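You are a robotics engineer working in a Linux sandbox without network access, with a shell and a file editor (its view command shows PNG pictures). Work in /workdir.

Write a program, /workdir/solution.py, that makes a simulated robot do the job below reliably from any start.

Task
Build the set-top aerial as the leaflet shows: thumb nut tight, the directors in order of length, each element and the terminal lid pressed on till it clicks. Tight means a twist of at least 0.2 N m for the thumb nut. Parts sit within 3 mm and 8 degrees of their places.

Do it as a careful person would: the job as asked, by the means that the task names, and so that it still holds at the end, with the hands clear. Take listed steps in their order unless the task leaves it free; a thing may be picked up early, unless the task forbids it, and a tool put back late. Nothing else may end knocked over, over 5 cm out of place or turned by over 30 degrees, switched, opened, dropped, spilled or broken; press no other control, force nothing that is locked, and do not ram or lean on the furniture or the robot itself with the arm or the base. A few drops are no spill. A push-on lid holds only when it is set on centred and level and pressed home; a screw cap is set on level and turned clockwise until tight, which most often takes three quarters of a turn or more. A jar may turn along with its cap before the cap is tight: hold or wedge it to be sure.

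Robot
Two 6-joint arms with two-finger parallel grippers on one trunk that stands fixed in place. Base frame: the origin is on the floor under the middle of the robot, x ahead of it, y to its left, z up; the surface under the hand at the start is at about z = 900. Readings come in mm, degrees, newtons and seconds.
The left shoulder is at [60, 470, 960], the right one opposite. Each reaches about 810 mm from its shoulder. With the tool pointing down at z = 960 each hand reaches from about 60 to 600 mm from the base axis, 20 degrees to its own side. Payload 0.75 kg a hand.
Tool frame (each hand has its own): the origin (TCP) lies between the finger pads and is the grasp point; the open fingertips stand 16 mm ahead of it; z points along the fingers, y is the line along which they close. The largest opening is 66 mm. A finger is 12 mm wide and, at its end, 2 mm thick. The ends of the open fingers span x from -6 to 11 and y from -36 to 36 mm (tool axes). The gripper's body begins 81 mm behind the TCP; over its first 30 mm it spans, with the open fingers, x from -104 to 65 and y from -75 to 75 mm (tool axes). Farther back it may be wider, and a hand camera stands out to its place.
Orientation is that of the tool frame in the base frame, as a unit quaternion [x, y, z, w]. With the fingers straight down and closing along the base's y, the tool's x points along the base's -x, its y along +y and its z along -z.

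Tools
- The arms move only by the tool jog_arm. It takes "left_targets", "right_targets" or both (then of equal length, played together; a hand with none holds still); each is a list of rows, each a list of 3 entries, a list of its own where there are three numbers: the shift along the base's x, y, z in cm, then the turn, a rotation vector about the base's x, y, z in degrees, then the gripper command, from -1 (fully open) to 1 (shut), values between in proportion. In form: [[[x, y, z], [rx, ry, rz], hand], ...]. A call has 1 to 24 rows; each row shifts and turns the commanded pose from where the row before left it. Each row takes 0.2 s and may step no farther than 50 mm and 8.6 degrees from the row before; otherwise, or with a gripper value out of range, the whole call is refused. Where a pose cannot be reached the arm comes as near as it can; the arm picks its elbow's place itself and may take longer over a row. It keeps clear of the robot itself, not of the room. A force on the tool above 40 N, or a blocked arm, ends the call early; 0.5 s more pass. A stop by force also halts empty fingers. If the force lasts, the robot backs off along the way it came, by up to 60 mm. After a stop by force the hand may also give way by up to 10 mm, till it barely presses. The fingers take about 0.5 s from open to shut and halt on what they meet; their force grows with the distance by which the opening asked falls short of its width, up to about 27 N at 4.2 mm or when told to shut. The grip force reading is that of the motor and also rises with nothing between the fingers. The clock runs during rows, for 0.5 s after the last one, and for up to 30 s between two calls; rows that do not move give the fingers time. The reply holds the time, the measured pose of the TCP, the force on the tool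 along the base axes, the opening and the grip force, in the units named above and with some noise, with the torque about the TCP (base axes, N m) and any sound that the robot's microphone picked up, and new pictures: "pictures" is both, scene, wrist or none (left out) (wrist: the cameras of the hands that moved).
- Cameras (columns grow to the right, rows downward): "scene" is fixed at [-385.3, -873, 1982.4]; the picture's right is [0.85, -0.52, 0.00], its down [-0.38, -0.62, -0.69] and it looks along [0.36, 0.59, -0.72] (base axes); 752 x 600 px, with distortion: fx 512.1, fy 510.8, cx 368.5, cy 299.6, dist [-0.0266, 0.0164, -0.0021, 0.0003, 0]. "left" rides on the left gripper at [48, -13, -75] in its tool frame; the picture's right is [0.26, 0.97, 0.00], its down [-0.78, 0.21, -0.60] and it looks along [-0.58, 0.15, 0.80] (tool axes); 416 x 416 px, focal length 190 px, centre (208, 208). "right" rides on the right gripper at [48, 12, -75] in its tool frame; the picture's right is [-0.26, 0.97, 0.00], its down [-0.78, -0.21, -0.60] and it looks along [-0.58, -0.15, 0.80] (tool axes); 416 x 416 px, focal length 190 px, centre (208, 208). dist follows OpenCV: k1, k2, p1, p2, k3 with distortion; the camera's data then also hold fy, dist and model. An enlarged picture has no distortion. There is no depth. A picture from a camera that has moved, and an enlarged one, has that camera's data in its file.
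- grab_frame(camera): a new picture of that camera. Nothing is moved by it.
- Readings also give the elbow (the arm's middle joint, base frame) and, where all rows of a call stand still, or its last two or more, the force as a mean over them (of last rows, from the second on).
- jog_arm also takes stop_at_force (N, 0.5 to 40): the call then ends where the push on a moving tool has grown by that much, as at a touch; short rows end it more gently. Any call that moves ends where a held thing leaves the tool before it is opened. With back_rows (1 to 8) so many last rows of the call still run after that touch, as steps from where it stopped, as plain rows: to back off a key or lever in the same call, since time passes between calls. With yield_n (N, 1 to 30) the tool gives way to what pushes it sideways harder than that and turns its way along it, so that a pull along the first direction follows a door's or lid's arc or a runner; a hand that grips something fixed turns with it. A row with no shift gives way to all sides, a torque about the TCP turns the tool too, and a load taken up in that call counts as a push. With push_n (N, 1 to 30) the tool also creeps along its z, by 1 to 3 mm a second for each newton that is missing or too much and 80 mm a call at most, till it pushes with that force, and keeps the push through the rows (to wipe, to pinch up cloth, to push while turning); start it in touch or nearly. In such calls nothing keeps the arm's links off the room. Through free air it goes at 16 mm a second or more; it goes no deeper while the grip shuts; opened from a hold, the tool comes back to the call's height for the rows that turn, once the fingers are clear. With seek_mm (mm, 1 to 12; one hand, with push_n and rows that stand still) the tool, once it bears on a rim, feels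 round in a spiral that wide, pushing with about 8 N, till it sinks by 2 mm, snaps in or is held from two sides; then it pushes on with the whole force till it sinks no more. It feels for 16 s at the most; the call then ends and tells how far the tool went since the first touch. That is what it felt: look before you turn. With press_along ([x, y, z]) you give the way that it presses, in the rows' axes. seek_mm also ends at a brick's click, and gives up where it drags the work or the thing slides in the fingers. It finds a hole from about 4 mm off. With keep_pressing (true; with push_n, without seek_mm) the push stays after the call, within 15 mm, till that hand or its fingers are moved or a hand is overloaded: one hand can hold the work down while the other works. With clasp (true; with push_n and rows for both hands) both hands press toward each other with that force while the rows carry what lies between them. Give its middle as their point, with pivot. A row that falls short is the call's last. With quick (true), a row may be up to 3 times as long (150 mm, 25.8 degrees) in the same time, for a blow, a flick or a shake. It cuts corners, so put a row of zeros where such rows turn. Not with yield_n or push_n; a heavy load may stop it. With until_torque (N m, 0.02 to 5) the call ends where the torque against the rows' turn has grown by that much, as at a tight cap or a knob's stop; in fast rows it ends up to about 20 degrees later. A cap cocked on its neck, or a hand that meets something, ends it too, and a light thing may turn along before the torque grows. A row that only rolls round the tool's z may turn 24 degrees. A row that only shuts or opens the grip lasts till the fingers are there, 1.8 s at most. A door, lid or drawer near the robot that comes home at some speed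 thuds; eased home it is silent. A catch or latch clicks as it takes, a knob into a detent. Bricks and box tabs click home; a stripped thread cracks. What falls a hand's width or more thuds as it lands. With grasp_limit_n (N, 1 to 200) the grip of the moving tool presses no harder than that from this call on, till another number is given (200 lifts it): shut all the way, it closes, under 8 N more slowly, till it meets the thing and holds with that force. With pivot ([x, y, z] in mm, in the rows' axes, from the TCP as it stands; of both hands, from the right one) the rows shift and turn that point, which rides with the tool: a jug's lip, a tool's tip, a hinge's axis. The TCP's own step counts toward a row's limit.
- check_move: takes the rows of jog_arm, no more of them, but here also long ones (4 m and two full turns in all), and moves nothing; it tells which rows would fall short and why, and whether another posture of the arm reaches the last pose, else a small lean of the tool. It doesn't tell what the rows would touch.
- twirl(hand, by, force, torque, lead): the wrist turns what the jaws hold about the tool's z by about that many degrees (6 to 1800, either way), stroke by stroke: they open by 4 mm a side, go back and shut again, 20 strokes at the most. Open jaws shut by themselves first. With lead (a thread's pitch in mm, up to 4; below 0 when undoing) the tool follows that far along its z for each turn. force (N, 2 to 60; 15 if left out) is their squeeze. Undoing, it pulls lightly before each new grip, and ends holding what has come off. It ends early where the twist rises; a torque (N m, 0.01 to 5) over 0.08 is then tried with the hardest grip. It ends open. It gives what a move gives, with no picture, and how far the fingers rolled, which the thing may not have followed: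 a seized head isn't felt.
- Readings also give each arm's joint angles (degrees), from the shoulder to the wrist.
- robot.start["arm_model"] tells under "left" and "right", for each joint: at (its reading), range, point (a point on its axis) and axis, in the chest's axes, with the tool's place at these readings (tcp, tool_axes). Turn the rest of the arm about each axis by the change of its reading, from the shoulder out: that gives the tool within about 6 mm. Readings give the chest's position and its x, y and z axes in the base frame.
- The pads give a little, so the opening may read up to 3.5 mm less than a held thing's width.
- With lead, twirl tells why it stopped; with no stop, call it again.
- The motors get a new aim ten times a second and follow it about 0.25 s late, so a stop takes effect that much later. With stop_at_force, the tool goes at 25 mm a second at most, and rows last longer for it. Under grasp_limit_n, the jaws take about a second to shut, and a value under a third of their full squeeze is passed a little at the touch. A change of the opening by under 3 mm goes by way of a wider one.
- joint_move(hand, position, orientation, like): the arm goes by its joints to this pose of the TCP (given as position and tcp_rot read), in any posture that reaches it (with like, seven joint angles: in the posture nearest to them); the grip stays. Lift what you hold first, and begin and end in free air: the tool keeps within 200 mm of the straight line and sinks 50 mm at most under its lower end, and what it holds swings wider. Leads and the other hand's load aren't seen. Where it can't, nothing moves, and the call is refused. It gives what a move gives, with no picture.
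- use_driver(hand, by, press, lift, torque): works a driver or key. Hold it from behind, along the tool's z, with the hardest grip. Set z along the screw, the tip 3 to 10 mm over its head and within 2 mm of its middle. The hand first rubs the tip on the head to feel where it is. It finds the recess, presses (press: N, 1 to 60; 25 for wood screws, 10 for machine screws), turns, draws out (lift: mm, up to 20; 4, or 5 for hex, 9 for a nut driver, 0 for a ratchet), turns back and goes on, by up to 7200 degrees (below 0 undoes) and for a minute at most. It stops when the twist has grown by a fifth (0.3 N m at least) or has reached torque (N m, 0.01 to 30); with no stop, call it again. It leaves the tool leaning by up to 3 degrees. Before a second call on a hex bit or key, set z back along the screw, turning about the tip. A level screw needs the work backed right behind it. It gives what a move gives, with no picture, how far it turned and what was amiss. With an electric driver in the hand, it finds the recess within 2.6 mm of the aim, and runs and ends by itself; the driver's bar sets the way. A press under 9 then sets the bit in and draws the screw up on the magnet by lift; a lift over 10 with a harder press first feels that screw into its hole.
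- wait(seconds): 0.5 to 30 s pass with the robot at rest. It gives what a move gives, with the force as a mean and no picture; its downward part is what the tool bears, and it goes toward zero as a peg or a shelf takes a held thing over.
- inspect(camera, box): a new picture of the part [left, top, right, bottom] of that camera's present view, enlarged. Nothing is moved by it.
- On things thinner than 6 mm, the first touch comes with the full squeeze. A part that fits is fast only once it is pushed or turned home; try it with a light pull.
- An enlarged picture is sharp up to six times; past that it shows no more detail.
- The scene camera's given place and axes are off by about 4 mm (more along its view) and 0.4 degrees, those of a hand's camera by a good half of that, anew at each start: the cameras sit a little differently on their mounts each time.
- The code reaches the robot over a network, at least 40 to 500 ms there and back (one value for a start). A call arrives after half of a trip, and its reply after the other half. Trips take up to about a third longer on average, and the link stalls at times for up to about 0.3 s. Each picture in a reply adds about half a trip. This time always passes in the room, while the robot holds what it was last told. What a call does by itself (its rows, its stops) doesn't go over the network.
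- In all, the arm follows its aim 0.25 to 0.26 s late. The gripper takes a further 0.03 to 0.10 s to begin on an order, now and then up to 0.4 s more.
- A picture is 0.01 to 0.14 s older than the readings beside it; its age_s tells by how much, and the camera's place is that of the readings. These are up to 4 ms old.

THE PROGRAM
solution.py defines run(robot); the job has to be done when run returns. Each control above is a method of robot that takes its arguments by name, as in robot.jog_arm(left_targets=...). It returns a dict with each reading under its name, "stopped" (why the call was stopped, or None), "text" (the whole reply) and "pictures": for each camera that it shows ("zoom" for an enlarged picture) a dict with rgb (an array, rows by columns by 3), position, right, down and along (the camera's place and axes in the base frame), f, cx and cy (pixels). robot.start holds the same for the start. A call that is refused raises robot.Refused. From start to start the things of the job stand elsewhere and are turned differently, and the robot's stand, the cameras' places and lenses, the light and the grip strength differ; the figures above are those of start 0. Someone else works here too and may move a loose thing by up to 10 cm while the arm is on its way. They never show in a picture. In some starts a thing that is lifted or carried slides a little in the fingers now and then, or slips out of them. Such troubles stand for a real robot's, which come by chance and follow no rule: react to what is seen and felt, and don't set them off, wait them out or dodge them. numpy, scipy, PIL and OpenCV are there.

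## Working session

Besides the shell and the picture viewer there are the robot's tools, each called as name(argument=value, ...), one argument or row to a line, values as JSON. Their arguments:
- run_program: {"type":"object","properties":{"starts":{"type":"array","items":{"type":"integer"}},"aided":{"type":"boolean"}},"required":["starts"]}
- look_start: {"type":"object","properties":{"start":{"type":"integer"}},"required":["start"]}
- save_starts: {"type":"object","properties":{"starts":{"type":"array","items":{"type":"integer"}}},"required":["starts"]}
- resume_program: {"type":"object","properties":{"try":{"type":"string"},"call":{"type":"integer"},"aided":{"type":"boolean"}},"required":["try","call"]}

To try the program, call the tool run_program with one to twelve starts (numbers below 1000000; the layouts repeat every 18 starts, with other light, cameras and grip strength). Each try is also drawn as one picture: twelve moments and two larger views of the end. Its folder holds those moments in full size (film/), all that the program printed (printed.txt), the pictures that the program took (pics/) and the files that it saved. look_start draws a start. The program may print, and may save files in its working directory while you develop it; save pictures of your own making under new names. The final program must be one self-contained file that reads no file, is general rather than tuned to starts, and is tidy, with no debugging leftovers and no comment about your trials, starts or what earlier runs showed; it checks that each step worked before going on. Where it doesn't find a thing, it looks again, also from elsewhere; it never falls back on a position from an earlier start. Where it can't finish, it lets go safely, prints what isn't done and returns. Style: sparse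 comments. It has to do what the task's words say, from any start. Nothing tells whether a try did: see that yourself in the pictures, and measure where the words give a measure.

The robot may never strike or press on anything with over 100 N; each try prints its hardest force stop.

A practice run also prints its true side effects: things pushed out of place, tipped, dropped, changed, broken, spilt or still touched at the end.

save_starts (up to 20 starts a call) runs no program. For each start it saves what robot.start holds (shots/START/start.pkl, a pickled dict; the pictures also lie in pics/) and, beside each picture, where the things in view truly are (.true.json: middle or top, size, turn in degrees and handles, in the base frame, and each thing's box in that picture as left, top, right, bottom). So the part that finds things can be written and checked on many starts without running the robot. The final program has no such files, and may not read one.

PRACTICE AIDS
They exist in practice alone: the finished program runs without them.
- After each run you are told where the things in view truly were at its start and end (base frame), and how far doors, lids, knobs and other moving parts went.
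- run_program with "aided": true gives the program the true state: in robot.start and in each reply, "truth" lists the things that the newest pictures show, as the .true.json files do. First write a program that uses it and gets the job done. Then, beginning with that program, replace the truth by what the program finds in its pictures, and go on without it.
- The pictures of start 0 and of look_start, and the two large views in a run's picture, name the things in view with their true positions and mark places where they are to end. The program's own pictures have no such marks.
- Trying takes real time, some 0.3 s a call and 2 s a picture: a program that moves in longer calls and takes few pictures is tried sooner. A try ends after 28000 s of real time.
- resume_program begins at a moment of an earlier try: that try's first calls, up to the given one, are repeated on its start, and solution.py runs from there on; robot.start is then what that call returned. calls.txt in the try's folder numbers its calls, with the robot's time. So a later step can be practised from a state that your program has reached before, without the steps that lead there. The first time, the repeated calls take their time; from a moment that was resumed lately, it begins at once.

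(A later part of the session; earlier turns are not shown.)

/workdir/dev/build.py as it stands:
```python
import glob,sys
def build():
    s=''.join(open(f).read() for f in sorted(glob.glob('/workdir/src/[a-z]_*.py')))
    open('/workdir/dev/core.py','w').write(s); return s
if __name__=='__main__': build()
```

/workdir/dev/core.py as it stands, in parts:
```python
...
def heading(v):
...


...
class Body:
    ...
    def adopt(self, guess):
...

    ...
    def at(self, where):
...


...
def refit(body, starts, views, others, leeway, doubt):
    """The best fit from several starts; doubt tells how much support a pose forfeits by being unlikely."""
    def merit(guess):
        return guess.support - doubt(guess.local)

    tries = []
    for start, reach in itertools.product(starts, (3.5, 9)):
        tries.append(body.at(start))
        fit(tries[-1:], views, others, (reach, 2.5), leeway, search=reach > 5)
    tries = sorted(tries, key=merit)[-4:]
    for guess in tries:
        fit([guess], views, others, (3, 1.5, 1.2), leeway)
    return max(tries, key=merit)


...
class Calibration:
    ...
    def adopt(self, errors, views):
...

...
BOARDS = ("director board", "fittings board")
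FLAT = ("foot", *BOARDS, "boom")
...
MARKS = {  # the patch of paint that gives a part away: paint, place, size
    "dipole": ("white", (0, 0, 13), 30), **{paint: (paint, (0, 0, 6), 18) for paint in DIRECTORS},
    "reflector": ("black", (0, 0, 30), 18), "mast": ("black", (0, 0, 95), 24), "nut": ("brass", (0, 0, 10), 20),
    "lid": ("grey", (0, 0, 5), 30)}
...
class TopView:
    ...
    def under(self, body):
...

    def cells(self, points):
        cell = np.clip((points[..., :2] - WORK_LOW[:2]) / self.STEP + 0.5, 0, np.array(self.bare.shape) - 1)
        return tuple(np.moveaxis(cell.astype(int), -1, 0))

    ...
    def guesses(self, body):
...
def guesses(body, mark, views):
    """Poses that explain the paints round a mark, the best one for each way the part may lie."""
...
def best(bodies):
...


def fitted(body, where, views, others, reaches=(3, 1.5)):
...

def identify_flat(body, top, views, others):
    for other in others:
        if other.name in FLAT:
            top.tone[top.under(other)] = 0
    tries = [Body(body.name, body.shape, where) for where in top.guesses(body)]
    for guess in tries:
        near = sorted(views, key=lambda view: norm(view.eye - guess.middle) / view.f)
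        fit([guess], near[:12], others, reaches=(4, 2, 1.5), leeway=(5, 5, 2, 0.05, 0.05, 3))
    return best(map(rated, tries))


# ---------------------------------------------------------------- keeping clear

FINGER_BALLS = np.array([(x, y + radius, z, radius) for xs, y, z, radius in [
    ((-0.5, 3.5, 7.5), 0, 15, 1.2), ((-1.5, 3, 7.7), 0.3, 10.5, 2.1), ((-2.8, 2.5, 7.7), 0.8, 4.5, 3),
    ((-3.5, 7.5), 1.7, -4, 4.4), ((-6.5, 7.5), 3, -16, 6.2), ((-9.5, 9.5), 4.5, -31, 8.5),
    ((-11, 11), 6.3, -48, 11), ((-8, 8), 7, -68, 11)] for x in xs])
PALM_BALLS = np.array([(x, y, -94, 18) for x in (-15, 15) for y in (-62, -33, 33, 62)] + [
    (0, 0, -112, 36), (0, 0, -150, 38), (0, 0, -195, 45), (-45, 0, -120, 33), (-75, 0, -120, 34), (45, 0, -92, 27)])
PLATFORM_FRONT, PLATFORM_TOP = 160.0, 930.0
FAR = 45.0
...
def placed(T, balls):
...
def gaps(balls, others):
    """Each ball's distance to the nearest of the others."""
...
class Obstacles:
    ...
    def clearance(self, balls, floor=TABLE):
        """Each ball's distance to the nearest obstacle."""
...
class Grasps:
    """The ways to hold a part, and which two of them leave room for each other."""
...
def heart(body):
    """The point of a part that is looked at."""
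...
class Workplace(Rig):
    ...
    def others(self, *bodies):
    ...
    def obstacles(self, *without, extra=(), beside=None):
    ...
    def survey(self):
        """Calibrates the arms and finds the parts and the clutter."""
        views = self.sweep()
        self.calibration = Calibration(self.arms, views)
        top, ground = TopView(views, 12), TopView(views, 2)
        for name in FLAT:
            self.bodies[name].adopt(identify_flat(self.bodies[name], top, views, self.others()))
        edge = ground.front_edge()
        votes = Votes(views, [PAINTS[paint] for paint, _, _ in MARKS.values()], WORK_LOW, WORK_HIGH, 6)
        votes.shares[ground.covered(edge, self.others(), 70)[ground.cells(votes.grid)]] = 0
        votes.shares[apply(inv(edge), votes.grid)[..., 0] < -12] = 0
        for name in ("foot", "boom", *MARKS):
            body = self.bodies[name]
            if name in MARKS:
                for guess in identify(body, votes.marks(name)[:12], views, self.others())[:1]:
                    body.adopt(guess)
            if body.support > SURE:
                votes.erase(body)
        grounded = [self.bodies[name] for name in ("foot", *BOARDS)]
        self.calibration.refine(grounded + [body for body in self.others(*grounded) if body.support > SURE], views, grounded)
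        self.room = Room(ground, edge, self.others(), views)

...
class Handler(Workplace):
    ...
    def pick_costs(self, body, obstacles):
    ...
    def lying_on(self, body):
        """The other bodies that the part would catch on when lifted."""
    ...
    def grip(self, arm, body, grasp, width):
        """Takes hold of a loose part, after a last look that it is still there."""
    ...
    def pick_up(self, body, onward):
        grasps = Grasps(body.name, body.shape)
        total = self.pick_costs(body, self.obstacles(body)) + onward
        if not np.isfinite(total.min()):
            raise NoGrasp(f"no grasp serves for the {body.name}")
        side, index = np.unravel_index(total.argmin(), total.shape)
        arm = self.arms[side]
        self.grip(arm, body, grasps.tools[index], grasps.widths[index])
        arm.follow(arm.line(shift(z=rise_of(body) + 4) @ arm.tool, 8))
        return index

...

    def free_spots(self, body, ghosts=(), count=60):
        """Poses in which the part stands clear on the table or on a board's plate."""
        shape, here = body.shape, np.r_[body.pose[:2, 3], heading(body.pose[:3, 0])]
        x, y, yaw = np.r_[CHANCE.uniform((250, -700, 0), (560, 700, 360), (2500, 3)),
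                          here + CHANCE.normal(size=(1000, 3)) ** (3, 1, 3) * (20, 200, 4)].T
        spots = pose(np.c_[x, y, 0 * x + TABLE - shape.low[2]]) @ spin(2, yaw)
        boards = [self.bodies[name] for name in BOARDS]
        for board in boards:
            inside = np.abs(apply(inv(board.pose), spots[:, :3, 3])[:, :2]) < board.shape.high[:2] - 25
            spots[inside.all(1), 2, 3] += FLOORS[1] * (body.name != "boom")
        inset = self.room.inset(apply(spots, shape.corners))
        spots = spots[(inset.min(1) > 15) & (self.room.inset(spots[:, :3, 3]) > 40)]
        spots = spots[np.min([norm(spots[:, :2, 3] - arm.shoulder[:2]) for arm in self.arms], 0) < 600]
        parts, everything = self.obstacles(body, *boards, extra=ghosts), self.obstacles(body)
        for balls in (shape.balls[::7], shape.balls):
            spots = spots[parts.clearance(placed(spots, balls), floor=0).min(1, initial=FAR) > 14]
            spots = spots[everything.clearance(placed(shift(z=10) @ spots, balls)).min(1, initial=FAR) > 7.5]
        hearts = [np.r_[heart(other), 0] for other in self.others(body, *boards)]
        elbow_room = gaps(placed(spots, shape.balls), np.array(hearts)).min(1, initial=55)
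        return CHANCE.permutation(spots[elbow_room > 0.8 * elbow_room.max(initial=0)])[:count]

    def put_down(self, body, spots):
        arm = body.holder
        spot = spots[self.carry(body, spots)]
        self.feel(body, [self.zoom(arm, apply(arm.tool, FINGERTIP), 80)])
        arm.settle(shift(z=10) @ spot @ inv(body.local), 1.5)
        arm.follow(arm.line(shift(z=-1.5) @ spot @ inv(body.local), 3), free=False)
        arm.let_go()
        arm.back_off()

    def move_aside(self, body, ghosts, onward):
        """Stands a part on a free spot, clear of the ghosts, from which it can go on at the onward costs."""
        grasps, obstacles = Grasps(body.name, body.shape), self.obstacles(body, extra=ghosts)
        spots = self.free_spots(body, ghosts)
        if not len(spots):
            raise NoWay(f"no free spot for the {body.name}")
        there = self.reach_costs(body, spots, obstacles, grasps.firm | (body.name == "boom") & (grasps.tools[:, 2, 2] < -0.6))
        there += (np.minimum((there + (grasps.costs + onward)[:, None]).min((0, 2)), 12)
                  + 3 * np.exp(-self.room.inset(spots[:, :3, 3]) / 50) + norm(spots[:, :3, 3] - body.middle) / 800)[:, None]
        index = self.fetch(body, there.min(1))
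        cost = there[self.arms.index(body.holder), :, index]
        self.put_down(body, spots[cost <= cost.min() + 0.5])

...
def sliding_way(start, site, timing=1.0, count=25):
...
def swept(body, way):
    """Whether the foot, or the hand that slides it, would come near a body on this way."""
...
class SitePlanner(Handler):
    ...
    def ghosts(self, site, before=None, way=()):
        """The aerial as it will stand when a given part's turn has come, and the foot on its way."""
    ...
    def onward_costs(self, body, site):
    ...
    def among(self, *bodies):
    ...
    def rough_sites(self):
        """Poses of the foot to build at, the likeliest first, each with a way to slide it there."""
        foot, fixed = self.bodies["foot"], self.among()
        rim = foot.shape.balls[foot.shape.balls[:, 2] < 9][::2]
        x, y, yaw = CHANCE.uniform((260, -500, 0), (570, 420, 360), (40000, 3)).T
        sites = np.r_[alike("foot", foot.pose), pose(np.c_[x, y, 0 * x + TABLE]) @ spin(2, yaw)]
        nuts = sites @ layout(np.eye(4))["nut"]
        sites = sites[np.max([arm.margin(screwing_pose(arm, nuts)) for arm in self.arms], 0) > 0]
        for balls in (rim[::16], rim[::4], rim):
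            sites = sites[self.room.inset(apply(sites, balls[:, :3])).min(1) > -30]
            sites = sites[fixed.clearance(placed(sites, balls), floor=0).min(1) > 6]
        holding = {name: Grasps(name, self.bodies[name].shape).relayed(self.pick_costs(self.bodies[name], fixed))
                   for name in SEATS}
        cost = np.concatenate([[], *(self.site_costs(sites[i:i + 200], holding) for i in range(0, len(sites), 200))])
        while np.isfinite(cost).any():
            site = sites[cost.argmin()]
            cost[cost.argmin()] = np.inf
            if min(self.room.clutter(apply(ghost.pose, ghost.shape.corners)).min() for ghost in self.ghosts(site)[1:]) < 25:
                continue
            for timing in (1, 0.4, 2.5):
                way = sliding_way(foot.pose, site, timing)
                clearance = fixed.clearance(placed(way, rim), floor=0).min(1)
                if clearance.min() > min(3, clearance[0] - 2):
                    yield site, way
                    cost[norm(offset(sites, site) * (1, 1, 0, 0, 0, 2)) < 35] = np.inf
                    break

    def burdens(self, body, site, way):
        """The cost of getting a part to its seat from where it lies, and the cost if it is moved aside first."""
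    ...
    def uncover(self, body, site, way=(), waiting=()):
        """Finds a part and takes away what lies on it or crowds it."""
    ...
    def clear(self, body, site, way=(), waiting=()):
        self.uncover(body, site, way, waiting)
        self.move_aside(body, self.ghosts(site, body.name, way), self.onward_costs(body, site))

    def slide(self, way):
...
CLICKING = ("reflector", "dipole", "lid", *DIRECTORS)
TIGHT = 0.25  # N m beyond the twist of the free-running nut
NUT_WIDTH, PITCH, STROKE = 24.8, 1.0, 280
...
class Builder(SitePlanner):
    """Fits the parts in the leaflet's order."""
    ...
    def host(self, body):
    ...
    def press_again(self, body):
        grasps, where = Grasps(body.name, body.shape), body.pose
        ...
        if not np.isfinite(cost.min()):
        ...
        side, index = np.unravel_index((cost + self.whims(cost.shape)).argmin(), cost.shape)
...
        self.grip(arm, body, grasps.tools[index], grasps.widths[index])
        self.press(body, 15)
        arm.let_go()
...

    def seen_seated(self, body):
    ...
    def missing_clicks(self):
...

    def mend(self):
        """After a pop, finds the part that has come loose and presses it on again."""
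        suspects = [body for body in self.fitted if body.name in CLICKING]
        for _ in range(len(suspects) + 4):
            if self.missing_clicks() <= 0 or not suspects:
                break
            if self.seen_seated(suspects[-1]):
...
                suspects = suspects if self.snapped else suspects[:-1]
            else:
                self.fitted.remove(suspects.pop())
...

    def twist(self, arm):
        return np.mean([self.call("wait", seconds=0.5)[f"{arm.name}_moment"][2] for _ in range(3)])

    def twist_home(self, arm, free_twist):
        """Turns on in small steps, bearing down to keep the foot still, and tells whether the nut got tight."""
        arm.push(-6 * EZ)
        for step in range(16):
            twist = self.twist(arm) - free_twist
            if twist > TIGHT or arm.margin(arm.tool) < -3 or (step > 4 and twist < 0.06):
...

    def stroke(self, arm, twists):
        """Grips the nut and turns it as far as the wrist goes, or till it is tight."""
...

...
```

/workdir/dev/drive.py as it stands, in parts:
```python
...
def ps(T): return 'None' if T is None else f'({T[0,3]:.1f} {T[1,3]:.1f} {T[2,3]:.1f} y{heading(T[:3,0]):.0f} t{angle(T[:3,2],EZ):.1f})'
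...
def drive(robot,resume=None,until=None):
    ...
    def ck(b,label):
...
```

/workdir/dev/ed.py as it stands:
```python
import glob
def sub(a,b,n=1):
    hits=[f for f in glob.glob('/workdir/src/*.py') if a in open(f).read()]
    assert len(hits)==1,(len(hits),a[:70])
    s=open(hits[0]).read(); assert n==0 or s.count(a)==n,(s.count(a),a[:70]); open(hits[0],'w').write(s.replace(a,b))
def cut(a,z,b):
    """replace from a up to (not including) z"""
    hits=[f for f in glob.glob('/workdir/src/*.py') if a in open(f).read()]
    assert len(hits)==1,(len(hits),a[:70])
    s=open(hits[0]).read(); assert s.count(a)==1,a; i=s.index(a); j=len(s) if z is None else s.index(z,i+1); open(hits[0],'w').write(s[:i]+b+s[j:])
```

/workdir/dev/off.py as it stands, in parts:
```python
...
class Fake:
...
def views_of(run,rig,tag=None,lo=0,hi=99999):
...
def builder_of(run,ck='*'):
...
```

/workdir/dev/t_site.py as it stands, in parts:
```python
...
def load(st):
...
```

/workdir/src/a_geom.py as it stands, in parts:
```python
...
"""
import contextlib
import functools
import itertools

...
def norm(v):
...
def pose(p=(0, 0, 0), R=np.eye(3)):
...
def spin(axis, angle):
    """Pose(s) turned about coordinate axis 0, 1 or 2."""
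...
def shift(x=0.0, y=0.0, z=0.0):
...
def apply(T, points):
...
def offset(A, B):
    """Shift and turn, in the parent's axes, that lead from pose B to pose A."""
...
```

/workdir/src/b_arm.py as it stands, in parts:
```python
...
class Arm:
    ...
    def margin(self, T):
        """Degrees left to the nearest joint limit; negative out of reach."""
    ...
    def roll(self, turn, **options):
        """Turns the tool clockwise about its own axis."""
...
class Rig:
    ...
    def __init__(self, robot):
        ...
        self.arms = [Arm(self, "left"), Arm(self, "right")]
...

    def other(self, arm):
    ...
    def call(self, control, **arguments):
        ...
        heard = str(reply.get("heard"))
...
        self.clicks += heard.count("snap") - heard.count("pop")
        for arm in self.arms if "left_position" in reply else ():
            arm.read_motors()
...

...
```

```bash
cd /workdir/dev; grep -n "^FLAT\|^BOARDS" core.py; sed -n '/^def rated/,/^def polished/p' core.py; cat > t_nosite.py <<'E'
from off import *
b=builder_of(sys.argv[1],sys.argv[2]); parts=[b.bodies[n] for n in (*MARKS,'boom')]; t=time.process_time()
for k,(site,way) in enumerate(itertools.islice(b.rough_sites(),int(sys.argv[3]))):
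    B=np.array([b.burdens(x,site,way) for x in parts])
    print(k,site[:2,3].round(),round(heading(site[:3,0])),'%.1f'%B.min(1).sum(),[x.name for x,c in zip(parts,B.min(1)) if not np.isfinite(c)],B[-1],'%.0fs'%(time.process_time()-t))
E
python t_nosite.py 028_start117 60 12; cat t_site.py | head -20; ls
```

```text
943:BOARDS = ("director board", "fittings board")
944:FLAT = ("foot", *BOARDS, "boom")
def rated(guess):
    """Scores a fitted body that lies about: standing flat is likely, floating or sunk in the table is not."""
    height, upright = lowest(guess), guess.local[2, 2]
    flat = upright > 0.997 and min(abs(height - floor) for floor in FLOORS) < 2
    guess.score = guess.support + 0.04 * (upright > 0.95) + 0.04 * flat - 0.03 * max(-2 - height, height - 22, 0)
    return guess


def holes_shown(boom, views):
    """From -1 to 1: whether the boom's holes show as dark spots in the views that face their side."""
    holes, dark = apply(boom.pose, [(x, 0, 15) for x in HOLES.values()]), []
    for view in views:
        spots = view.project(holes + np.outer((0, -8, 8), boom.pose[:3, 0])[:, None])
        light = view.tone(spots)[..., 0]
        seen = view.sees(spots).all(0) & (angle(view.eye - holes, boom.pose[:3, 2]) < 72)
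        dark += list((light[1:].min(0) - light[0])[seen] > 0.08)
    return (2 * sum(dark) - len(dark)) / (len(dark) + 2)


def best(bodies):
    return max(bodies, key=lambda body: body.score)


def fitted(body, where, views, others, reaches=(3, 1.5)):
    guess = body.at(where)
    fit([guess], sharpest(views, guess.middle, 4), others, reaches, leeway=(10, 10, 10, 2, 2, 10))
    core = apply(guess.local, body.shape.skin[::6] - 2.5 * body.shape.normals[::6])
    overlap = sum(np.mean(other.shape.distance(apply(inv(other.pose), core)) < -0.5) for other in others)
    rated(guess).score -= overlap
    if body.name == "boom":
        guess.score += 0.3 * holes_shown(guess, views) + 0.15 * (guess.local[2, 2] > 0.9)
    return guess


def polished(body, views, others):
0 [334.  57.] 85 inf ['boom'] [inf inf] 20s
1 [331.  66.] 103 inf ['boom'] [inf inf] 22s
2 [366.  73.] 118 inf ['boom'] [inf inf] 24s
3 [305.  82.] 92 inf ['boom'] [inf inf] 27s
4 [368.  89.] 136 inf ['boom'] [inf inf] 29s
5 [329. -60.] 97 inf ['boom'] [inf inf] 31s
6 [356. -80.] 91 inf ['boom'] [inf inf] 32s
7 [ 398. -109.] 47 inf ['boom'] [inf inf] 34s
8 [ 357. -130.] 84 inf ['boom'] [inf inf] 36s
9 [ 416. -134.] 60 inf ['boom'] [inf inf] 38s
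10 [ 411. -126.] 171 inf ['boom'] [inf inf] 40s
11 [ 384. -111.] 160 inf ['boom'] [inf inf] 42s
from mock import *
COL=dict(red=(220,0,0),orange=(255,140,0),yellow=(220,200,0),green=(0,170,0),blue=(0,0,255),purple=(150,0,200),white=(120,200,200),foot=(60,60,60),mast=(0,0,0),boom=(130,130,130),nut=(200,150,0),reflector=(0,0,0),dipole=(255,0,255),lid=(0,120,120))
K=.36
def px(p): return (np.c_[780-p[:,1],720-p[:,0]]*K).astype(np.int32)
def load(st):
    ck=pickle.load(open(sorted(glob.glob(f'/workdir/runs/*_start{st}/ck_*_set_foot.pkl'))[-1],'rb')); b=Mock(Bot(ck)); restore(b,ck); return b
def plan(b,ghosts=(),text=''):
    im=np.full((200,560,3),255,np.uint8); Y,X=np.meshgrid(780-np.arange(560)/K,720-np.arange(200)/K); G=np.stack([X,Y,0*X+905],-1)
    im[b.room.inset(G)<0]=225; im[b.room.clutter(G)<0]=(170,220,220)
    for sg in(-1,1): cv2.circle(im,tuple(px(np.array([[60,470*sg]]))[0]),int(500*K),(200,200,255))
    for x,c in [(x,COL.get(x.name,(200,170,120))) for x in b.others()]+[(g,(255,130,130)) for g in ghosts]:
        u=px(apply(x.pose,x.shape.edges[0])); u=u[(u>=0).all(1)&(u<(560,200)).all(1)]; im[u[:,1],u[:,0]]=c
    cv2.putText(im,text,(2,195),0,.42,(0,0,0)); im[-1]=im[:,-1]=0; return im
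if __name__=='__main__':
  for st in sys.argv[1:]:
    b=load(st); t=time.process_time()
    try: site,way,w=b.choose_site(); w=[x.name for x in w]; g=b.ghosts(site)
    except Trouble as e: site,w,g=None,[str(e)],[]
    print(st,ps(site),w,round(time.process_time()-t)); cv2.imwrite(f'/workdir/tmp/site{st}.png',plan(b,g,f'{st} '+' '.join(w))[...,::-1])
__pycache__
anch.py
ba0.py
base0.py
build.py
cad.py
cal0.py
cl.py
cmds.py
col.py
core.py
dims.py
drive.py
ed.py
gt.py
lay.py
lg
memlog
mock.py
mocks
mont.py
obs.py
obs2.py
off.py
ov
rec.py
t.py
t1.py
t2.py
t_cal.py
t_find.py
t_fine.py
t_mem.py
t_nosite.py
t_obs.py
t_site.py
use
x.py
```

```bash
cd /workdir/dev && python - <<'E'
from ed import *
cut('''def identify_flat(body, top, views, others):''','''    for guess in tries:
        near = sorted''','''def identify_flat(body, top, views, others):
    tries = [body.at(where) for where in top.without(other for other in others if other.name in FLAT).guesses(body)]
''')
sub('''    def cells(self, points):''','''    def without(self, bodies):
        blanked = copy.copy(self)
        for body in bodies:
            blanked.tone = blanked.tone * ~self.under(body)[..., None]
        return blanked

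    def cells(self, points):''')
sub('import contextlib\n','import contextlib\nimport copy\n')
sub('''    return best(map(rated, tries))
''','''    return best(map(rated, tries))


def identify_boards(boards, top, views, others):
    """The two boards look much alike, so each is tried in both places."""
    options = []
    for board in boards:
        first = identify_flat(board, top, views, others)
        options.append((first, identify_flat(board, top.without([first]), views, others)))
    return max(itertools.product(*options),
               key=lambda pair: sum(board.score for board in pair) + (norm(pair[0].middle - pair[1].middle) > 190))
''')
sub('''        for name in FLAT:
            self.bodies[name].adopt(identify_flat(self.bodies[name], top, views, self.others()))
''','''        foot, boom = self.bodies["foot"], self.bodies["boom"]
        foot.adopt(identify_flat(foot, top, views, []))
        for board in identify_boards(map(self.bodies.get, BOARDS), top, views, [foot]):
            self.bodies[board.name].adopt(board)
        boom.adopt(identify_flat(boom, top, views, self.others()))
''')
E
python build.py; cat > t.py <<'E'
from off import *
b=builder_of('028_start117',60); boom=b.bodies['boom']; G=Grasps('boom',boom.shape)
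print(boom.pose, boom.support)
P=b.pick_costs(boom,b.among()); print('now',P.min(1),np.isfinite(P).sum(1))
for site in (shift(412,-128,900)@spin(2,89),shift(356,-80,900)@spin(2,91),shift(416,-134,900)@spin(2,60)):
    way=sliding_way(b.bodies['foot'].pose,site)
    on=b.onward_costs(boom,site); print(on.min(1),swept(boom,way),b.burdens(boom,site,way),len(b.free_spots(boom,b.ghosts(site,'boom',way))), [o.name for o in b.lying_on(boom)])
E
python t.py; dev/lg 028_start117 60 61 | grep "choose_site"
```

```text
[[  0.03   1.     0.02 322.53]
 [ -1.     0.03   0.    31.26]
 [  0.    -0.02   1.   899.94]
 [  0.     0.     0.     1.  ]] 0.500899954220165
now [0.25 0.25] [78 55]
[1.22 0.22] False (np.float64(7.16730192298943), np.float64(17.16730192298943)) 4 []
[0.47 0.2 ] True (inf, inf) 0 []
[3.4  0.22] True (inf, inf) 0 []bash: dev/lg: No such file or directory
```

```bash
cd /workdir/dev && python - <<'E'
from ed import *
sub('''        while np.isfinite(cost).any():
            site = sites[cost.argmin()]
            cost[cost.argmin()] = np.inf
''','''        across_boom = swept(self.bodies["boom"], sliding_way(foot.pose, sites, count=5))
        while np.isfinite(cost).any():
            site = sites[cost.argmin()]
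            cost[cost.argmin()] = np.inf
''')
sub('''                    cost[norm(offset(sites, site) * (1, 1, 0, 0, 0, 2)) < 35] = np.inf
''','''                    awkward = swept(self.bodies["boom"], way)
                    cost[norm(offset(sites, site) * (1, 1, 0, 0, 0, 2)) < 35 - 25 * (awkward & ~across_boom)] = np.inf
                    cost += 1.5 * awkward * across_boom
''')
sub('''TIGHT = 0.25  # N m beyond the twist of the free-running nut''','''TIGHT, SNUG = 0.24, 0.31  # the least twist and the one aimed for, in N m beyond that of the free-running nut''')
cut('''        for step in range(16):
            twist = self.twist(arm) - free_twist''','''    def stroke(self''','''        most = 0.0
        for step in range(16):
            twist = self.twist(arm) - free_twist
            most = max(most, twist)
            if twist > SNUG or arm.margin(arm.tool) < -3 or (step > 4 and most < 0.06):
                break
            arm.roll(np.clip(60 * (SNUG - twist), 4, 8))
        return most > TIGHT

''')
cut('''    def mend(self):''','''    def twist(self''','''    def mend(self):
        """After a pop, presses the parts on again, the latest first, till every click is accounted for."""
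        lid = self.bodies["lid"]
        suspects = [body for body in self.fitted if body.name in CLICKING and not (lid in self.fitted and body is self.host(lid))]
        for _ in range(len(suspects) + 6):
            if not suspects or not (self.popped or self.missing_clicks() > 0):
                break
            if not self.seen_seated(suspects[-1]):
                self.fitted.remove(suspects[-1])
                self.popped = False
            else:
                self.press_again(suspects[-1])
            if not self.popped:
                suspects.pop()
        self.clicks, self.snapped = self.clicks + self.missing_clicks(), False

''')
sub('''        arm, self.snapped = self.arms[side], False
        self.grip(arm, body, grasps.tools[index], grasps.widths[index])
''','''        arm = self.arms[side]
        self.grip(arm, body, grasps.tools[index], grasps.widths[index])
        self.snapped = self.popped = False
''')
sub('''        self.snapped, self.clicks = False, 0  # a click was heard lately; how many parts have clicked and not popped off
''','''        self.snapped = self.popped = False  # whether a part was heard to click on, or to pop off, lately
        self.clicks = 0                     # how many parts have clicked and not popped off
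''')
sub('''        self.snapped |= "snap" in heard
''','''        self.snapped |= "snap" in heard
        self.popped |= "pop" in heard
''')
E
cat > t_survey.py <<'E'
from off import *
import drive
for r in sys.argv[1:]:
    run=sorted(glob.glob(f'/workdir/runs/{r}'))[-1]; b=Builder(Fake(pickle.load(open(run+'/start.pkl','rb'))))
    b.sweep=lambda:[v for v in views_of(run,b,None,0,43) if v.f<210]
    t=time.process_time(); b.survey()
    f=glob.glob(run+'/ck_*_set_foot.pkl')[0]; ck=pickle.load(open(f,'rb'))
    print(r,[(drive.ps(b.bodies[n].pose),round(b.bodies[n].support,2)) for n in BOARDS],round(time.process_time()-t))
    if norm(ck['bodies'][BOARDS[0]][0][:3,3]-b.bodies[BOARDS[0]].pose[:3,3])>50:
        for n in BOARDS: ck['bodies'][n]=b.bodies[n].local,b.bodies[n].support
        ck['room']=b.room; pickle.dump(ck,open(f,'wb'))
E
python t_survey.py 028_start113 & sleep 1; python t_survey.py 028_start114; wait; (python t_site.py 113 117 & sleep 1; python t_site.py 114 116; wait); python -c "
import cv2,numpy as np
I=[cv2.imread(f'/workdir/tmp/site{s}.png') for s in (113,114,116,117)]
cv2.imwrite('/workdir/tmp/a.png',np.vstack([np.hstack(I[:2]),np.hstack(I[2:])]))"
```

```text
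028_start114 [('(423.9 480.9 900.1 y94 t0.1)', np.float64(0.57)), ('(405.9 -217.5 900.1 y-90 t0.2)', np.float64(0.62))] 48
028_start113 [('(522.2 352.4 899.8 y92 t0.3)', np.float64(0.5)), ('(529.1 -348.5 900.2 y-92 t0.1)', np.float64(0.59))] 98
114 (370.8 90.6 900.0 y81 t0.0) ['dipole', 'blue', 'lid'] 45
116 (458.8 -222.0 900.0 y92 t0.0) ['dipole', 'blue'] 41
113 (399.2 -97.1 900.0 y83 t0.0) ['orange', 'white', 'boom'] 55
117 (409.0 -127.6 900.0 y91 t0.0) ['white', 'mast', 'lid'] 107
```

View /workdir/tmp/a.png

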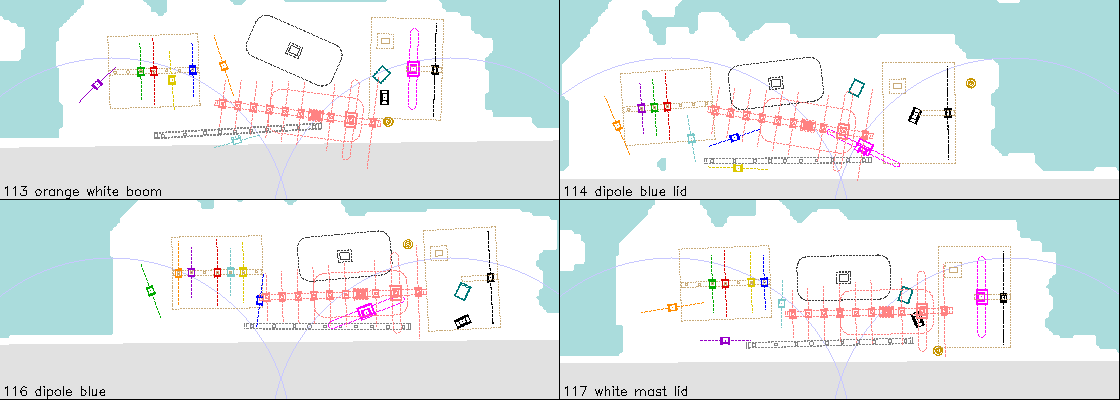

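```bash
cd /workdir/dev && python - <<'E'
from ed import *
cut('''    def free_spots(self''','''    def put_down(self''','''    def elbow_room(self, body, spots):
        """How far a part at each spot would stay from where the others have to be gripped."""
        hearts = [np.r_[heart(other), 0] for other in self.others(body) if other.name not in BOARDS]
        return gaps(placed(spots, body.shape.balls), np.array(hearts)).min(1, initial=55)

    def free_spots(self, body, ghosts=(), count=60):
        """Poses in which the part stands clear on the table or on a board's plate."""
        shape, here = body.shape, np.r_[body.pose[:2, 3], heading(body.pose[:3, 0])]
        x, y, yaw = np.r_[CHANCE.uniform((250, -700, 0), (600, 700, 360), (int(80 * norm(shape.high)), 3)),
                          here + CHANCE.normal(size=(3000, 3)) ** (3, 1, 3) * (20, 200, 4)].T
        spots = pose(np.c_[x, y, 0 * x + TABLE - shape.low[2]]) @ spin(2, yaw)
        boards = [self.bodies[name] for name in BOARDS]
        for board in boards:
            inside = np.abs(apply(inv(board.pose), spots[:, :3, 3])[:, :2]) < board.shape.high[:2] - 25
            spots[inside.all(1), 2, 3] += FLOORS[1] * (body.name != "boom")
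        spots = spots[np.min([norm(spots[:, :2, 3] - arm.shoulder[:2]) for arm in self.arms], 0) < 600]
        inset = self.room.inset(apply(spots, shape.corners))
        spots = spots[(inset.min(1) > 15) & (self.room.inset(spots[:, :3, 3]) > 40)]
        parts, everything = self.obstacles(body, *boards, extra=ghosts), self.obstacles(body)
        for balls in (shape.balls[::19], shape.balls[::5], shape.balls):
            spots = spots[parts.clearance(placed(spots, balls), floor=0).min(1, initial=FAR) > 14]
            spots = spots[everything.clearance(placed(shift(z=10) @ spots, balls)).min(1, initial=FAR) > 7.5]
        return spots[np.argsort(CHANCE.uniform(0, 11, len(spots)) - self.elbow_room(body, spots))[:count]]

''')
sub('''        there += (np.minimum((there + (grasps.costs + onward)[:, None]).min((0, 2)), 12)
''','''        there += (np.minimum((there + (grasps.costs + onward)[:, None]).min((0, 2)), 12) + (20 / self.elbow_room(body, spots)) ** 2 * 6
''')
sub('''        self.uncover(body, site, way, waiting)
        self.move_aside(body, self.ghosts(site, body.name, way), self.onward_costs(body, site))
''','''        """Moves a part aside; a boom that has to move too keeps room to go lengthwise."""
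        self.uncover(body, site, way, waiting)
        boom, ghosts = self.bodies["boom"], self.ghosts(site, body.name, way)
        if body is not boom and len(way) and swept(boom, way):
            ghosts += [boom.at(boom.pose @ shift(x)) for x in (-300, 300)]
        self.move_aside(body, ghosts, self.onward_costs(body, site))
''')
E
cd /workdir; sed -n 1,200p dev/mock.py | tail -22 | cut -c1-220; timeout 570 dev/mocks 113 16 116 13
```

```text
    def check(h):
        A={a.name:(a,inverse(bot.T[a.name],pose(a.shoulder),a.side)+a.errors[:6]) for a in b.arms}
        (a,q),(o,p)=A[h],A['left' if h=='right' else 'right']
        m=np.minimum(q-a.errors[:6]-JOINT_LOW,JOINT_HIGH-q+a.errors[:6]).min()
        if not m>-6: P('**limit',h,q)
        balls=arm_balls(a,q,hand_balls(bot.w[h])); g=gaps(balls,arm_balls(o,p,hand_balls(bot.w[o.name]))).min()
        if g<1: P('**arms',round(g,1))
        c=min((b.room.clutter(balls[:,:3])-balls[:,3]).min(),(balls[:,2]-balls[:,3]).min()-TABLE)
        if c<0: P('**room',h,round(c,1))
        for x in b.others():
            L=apply(inv(x.pose if not x.holder else x.holder.fk(A[x.holder.name][1])@x.local),balls[:,:3]); near=norm(np.maximum(np.maximum(x.shape.low-L,L-x.shape.high),0))<balls[:,3]
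            if near.any() and x is not a.held:
                c=(cdist(L[near],x.shape.cloud).min(1)-balls[near,3]).min()
                if c<-1: P('**hit',h,x.name,round(c,1))
    bot.check=check
    instrument(Mock,P,ck=lambda b,l:P(f'== {l} call {bot.n} pics {bot.pics} time {bot.t:.0f} cpu {time.process_time():.0f}') if not l.startswith(('mend','rest')) else 0,names=[n for n in LOGGED if n not in 'survey feel t
    sys.stdout,out=log,sys.stdout
    try: b.build(); b.finish(); res='ok'
    except Exception as e: P(traceback.format_exc()); res=repr(e)[:100]
    sys.stdout=out; t=open(log.name).read().replace('**k','')
    print(st,res,f'calls {bot.n} pics {bot.pics} time {bot.t:.0f} cpu {time.process_time():.0f} mem {resource.getrusage(0).ru_maxrss>>10}',ps(b.bodies['foot'].local),*[f'{k}:{t.count(k)}' for k in('again:','**')],*[f'{k}
if __name__=='__main__': main(int(sys.argv[1]))
113 ok calls 410 pics 151 time 1304 cpu 80 mem 270 (399.2 -105.1 899.8 y81 t0.0) again::0 **:2 hand_over:whi,whi,boo,boo,red move_aside:ora,whi,boo
16 ok calls 406 pics 144 time 1289 cpu 94 mem 268 (387.3 -106.7 899.9 y66 t0.0) again::0 **:2 hand_over:dip,red,ora move_aside:dip,lid,ref
13 ok calls 377 pics 137 time 1082 cpu 69 mem 269 (322.0 59.6 899.2 y90 t0.0) again::0 **:0 hand_over:yel,yel move_aside:yel,gre,blu
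116 ok calls 416 pics 149 time 1345 cpu 83 mem 257 (465.4 -260.1 899.0 y84 t0.0) again::0 **:0 hand_over:red,ora,yel,gre,blu move_aside:dip,blu
```

```bash
cd /workdir; dev/use -; grep -h '\*\*' tmp/mock113.txt tmp/mock16.txt | head
```

```text
**out of view [  48.2 -210.4]
**out of view [  48.2 -210.4]
**out of view [  49.3 -207.9]
**out of view [  49.3 -207.9]
```

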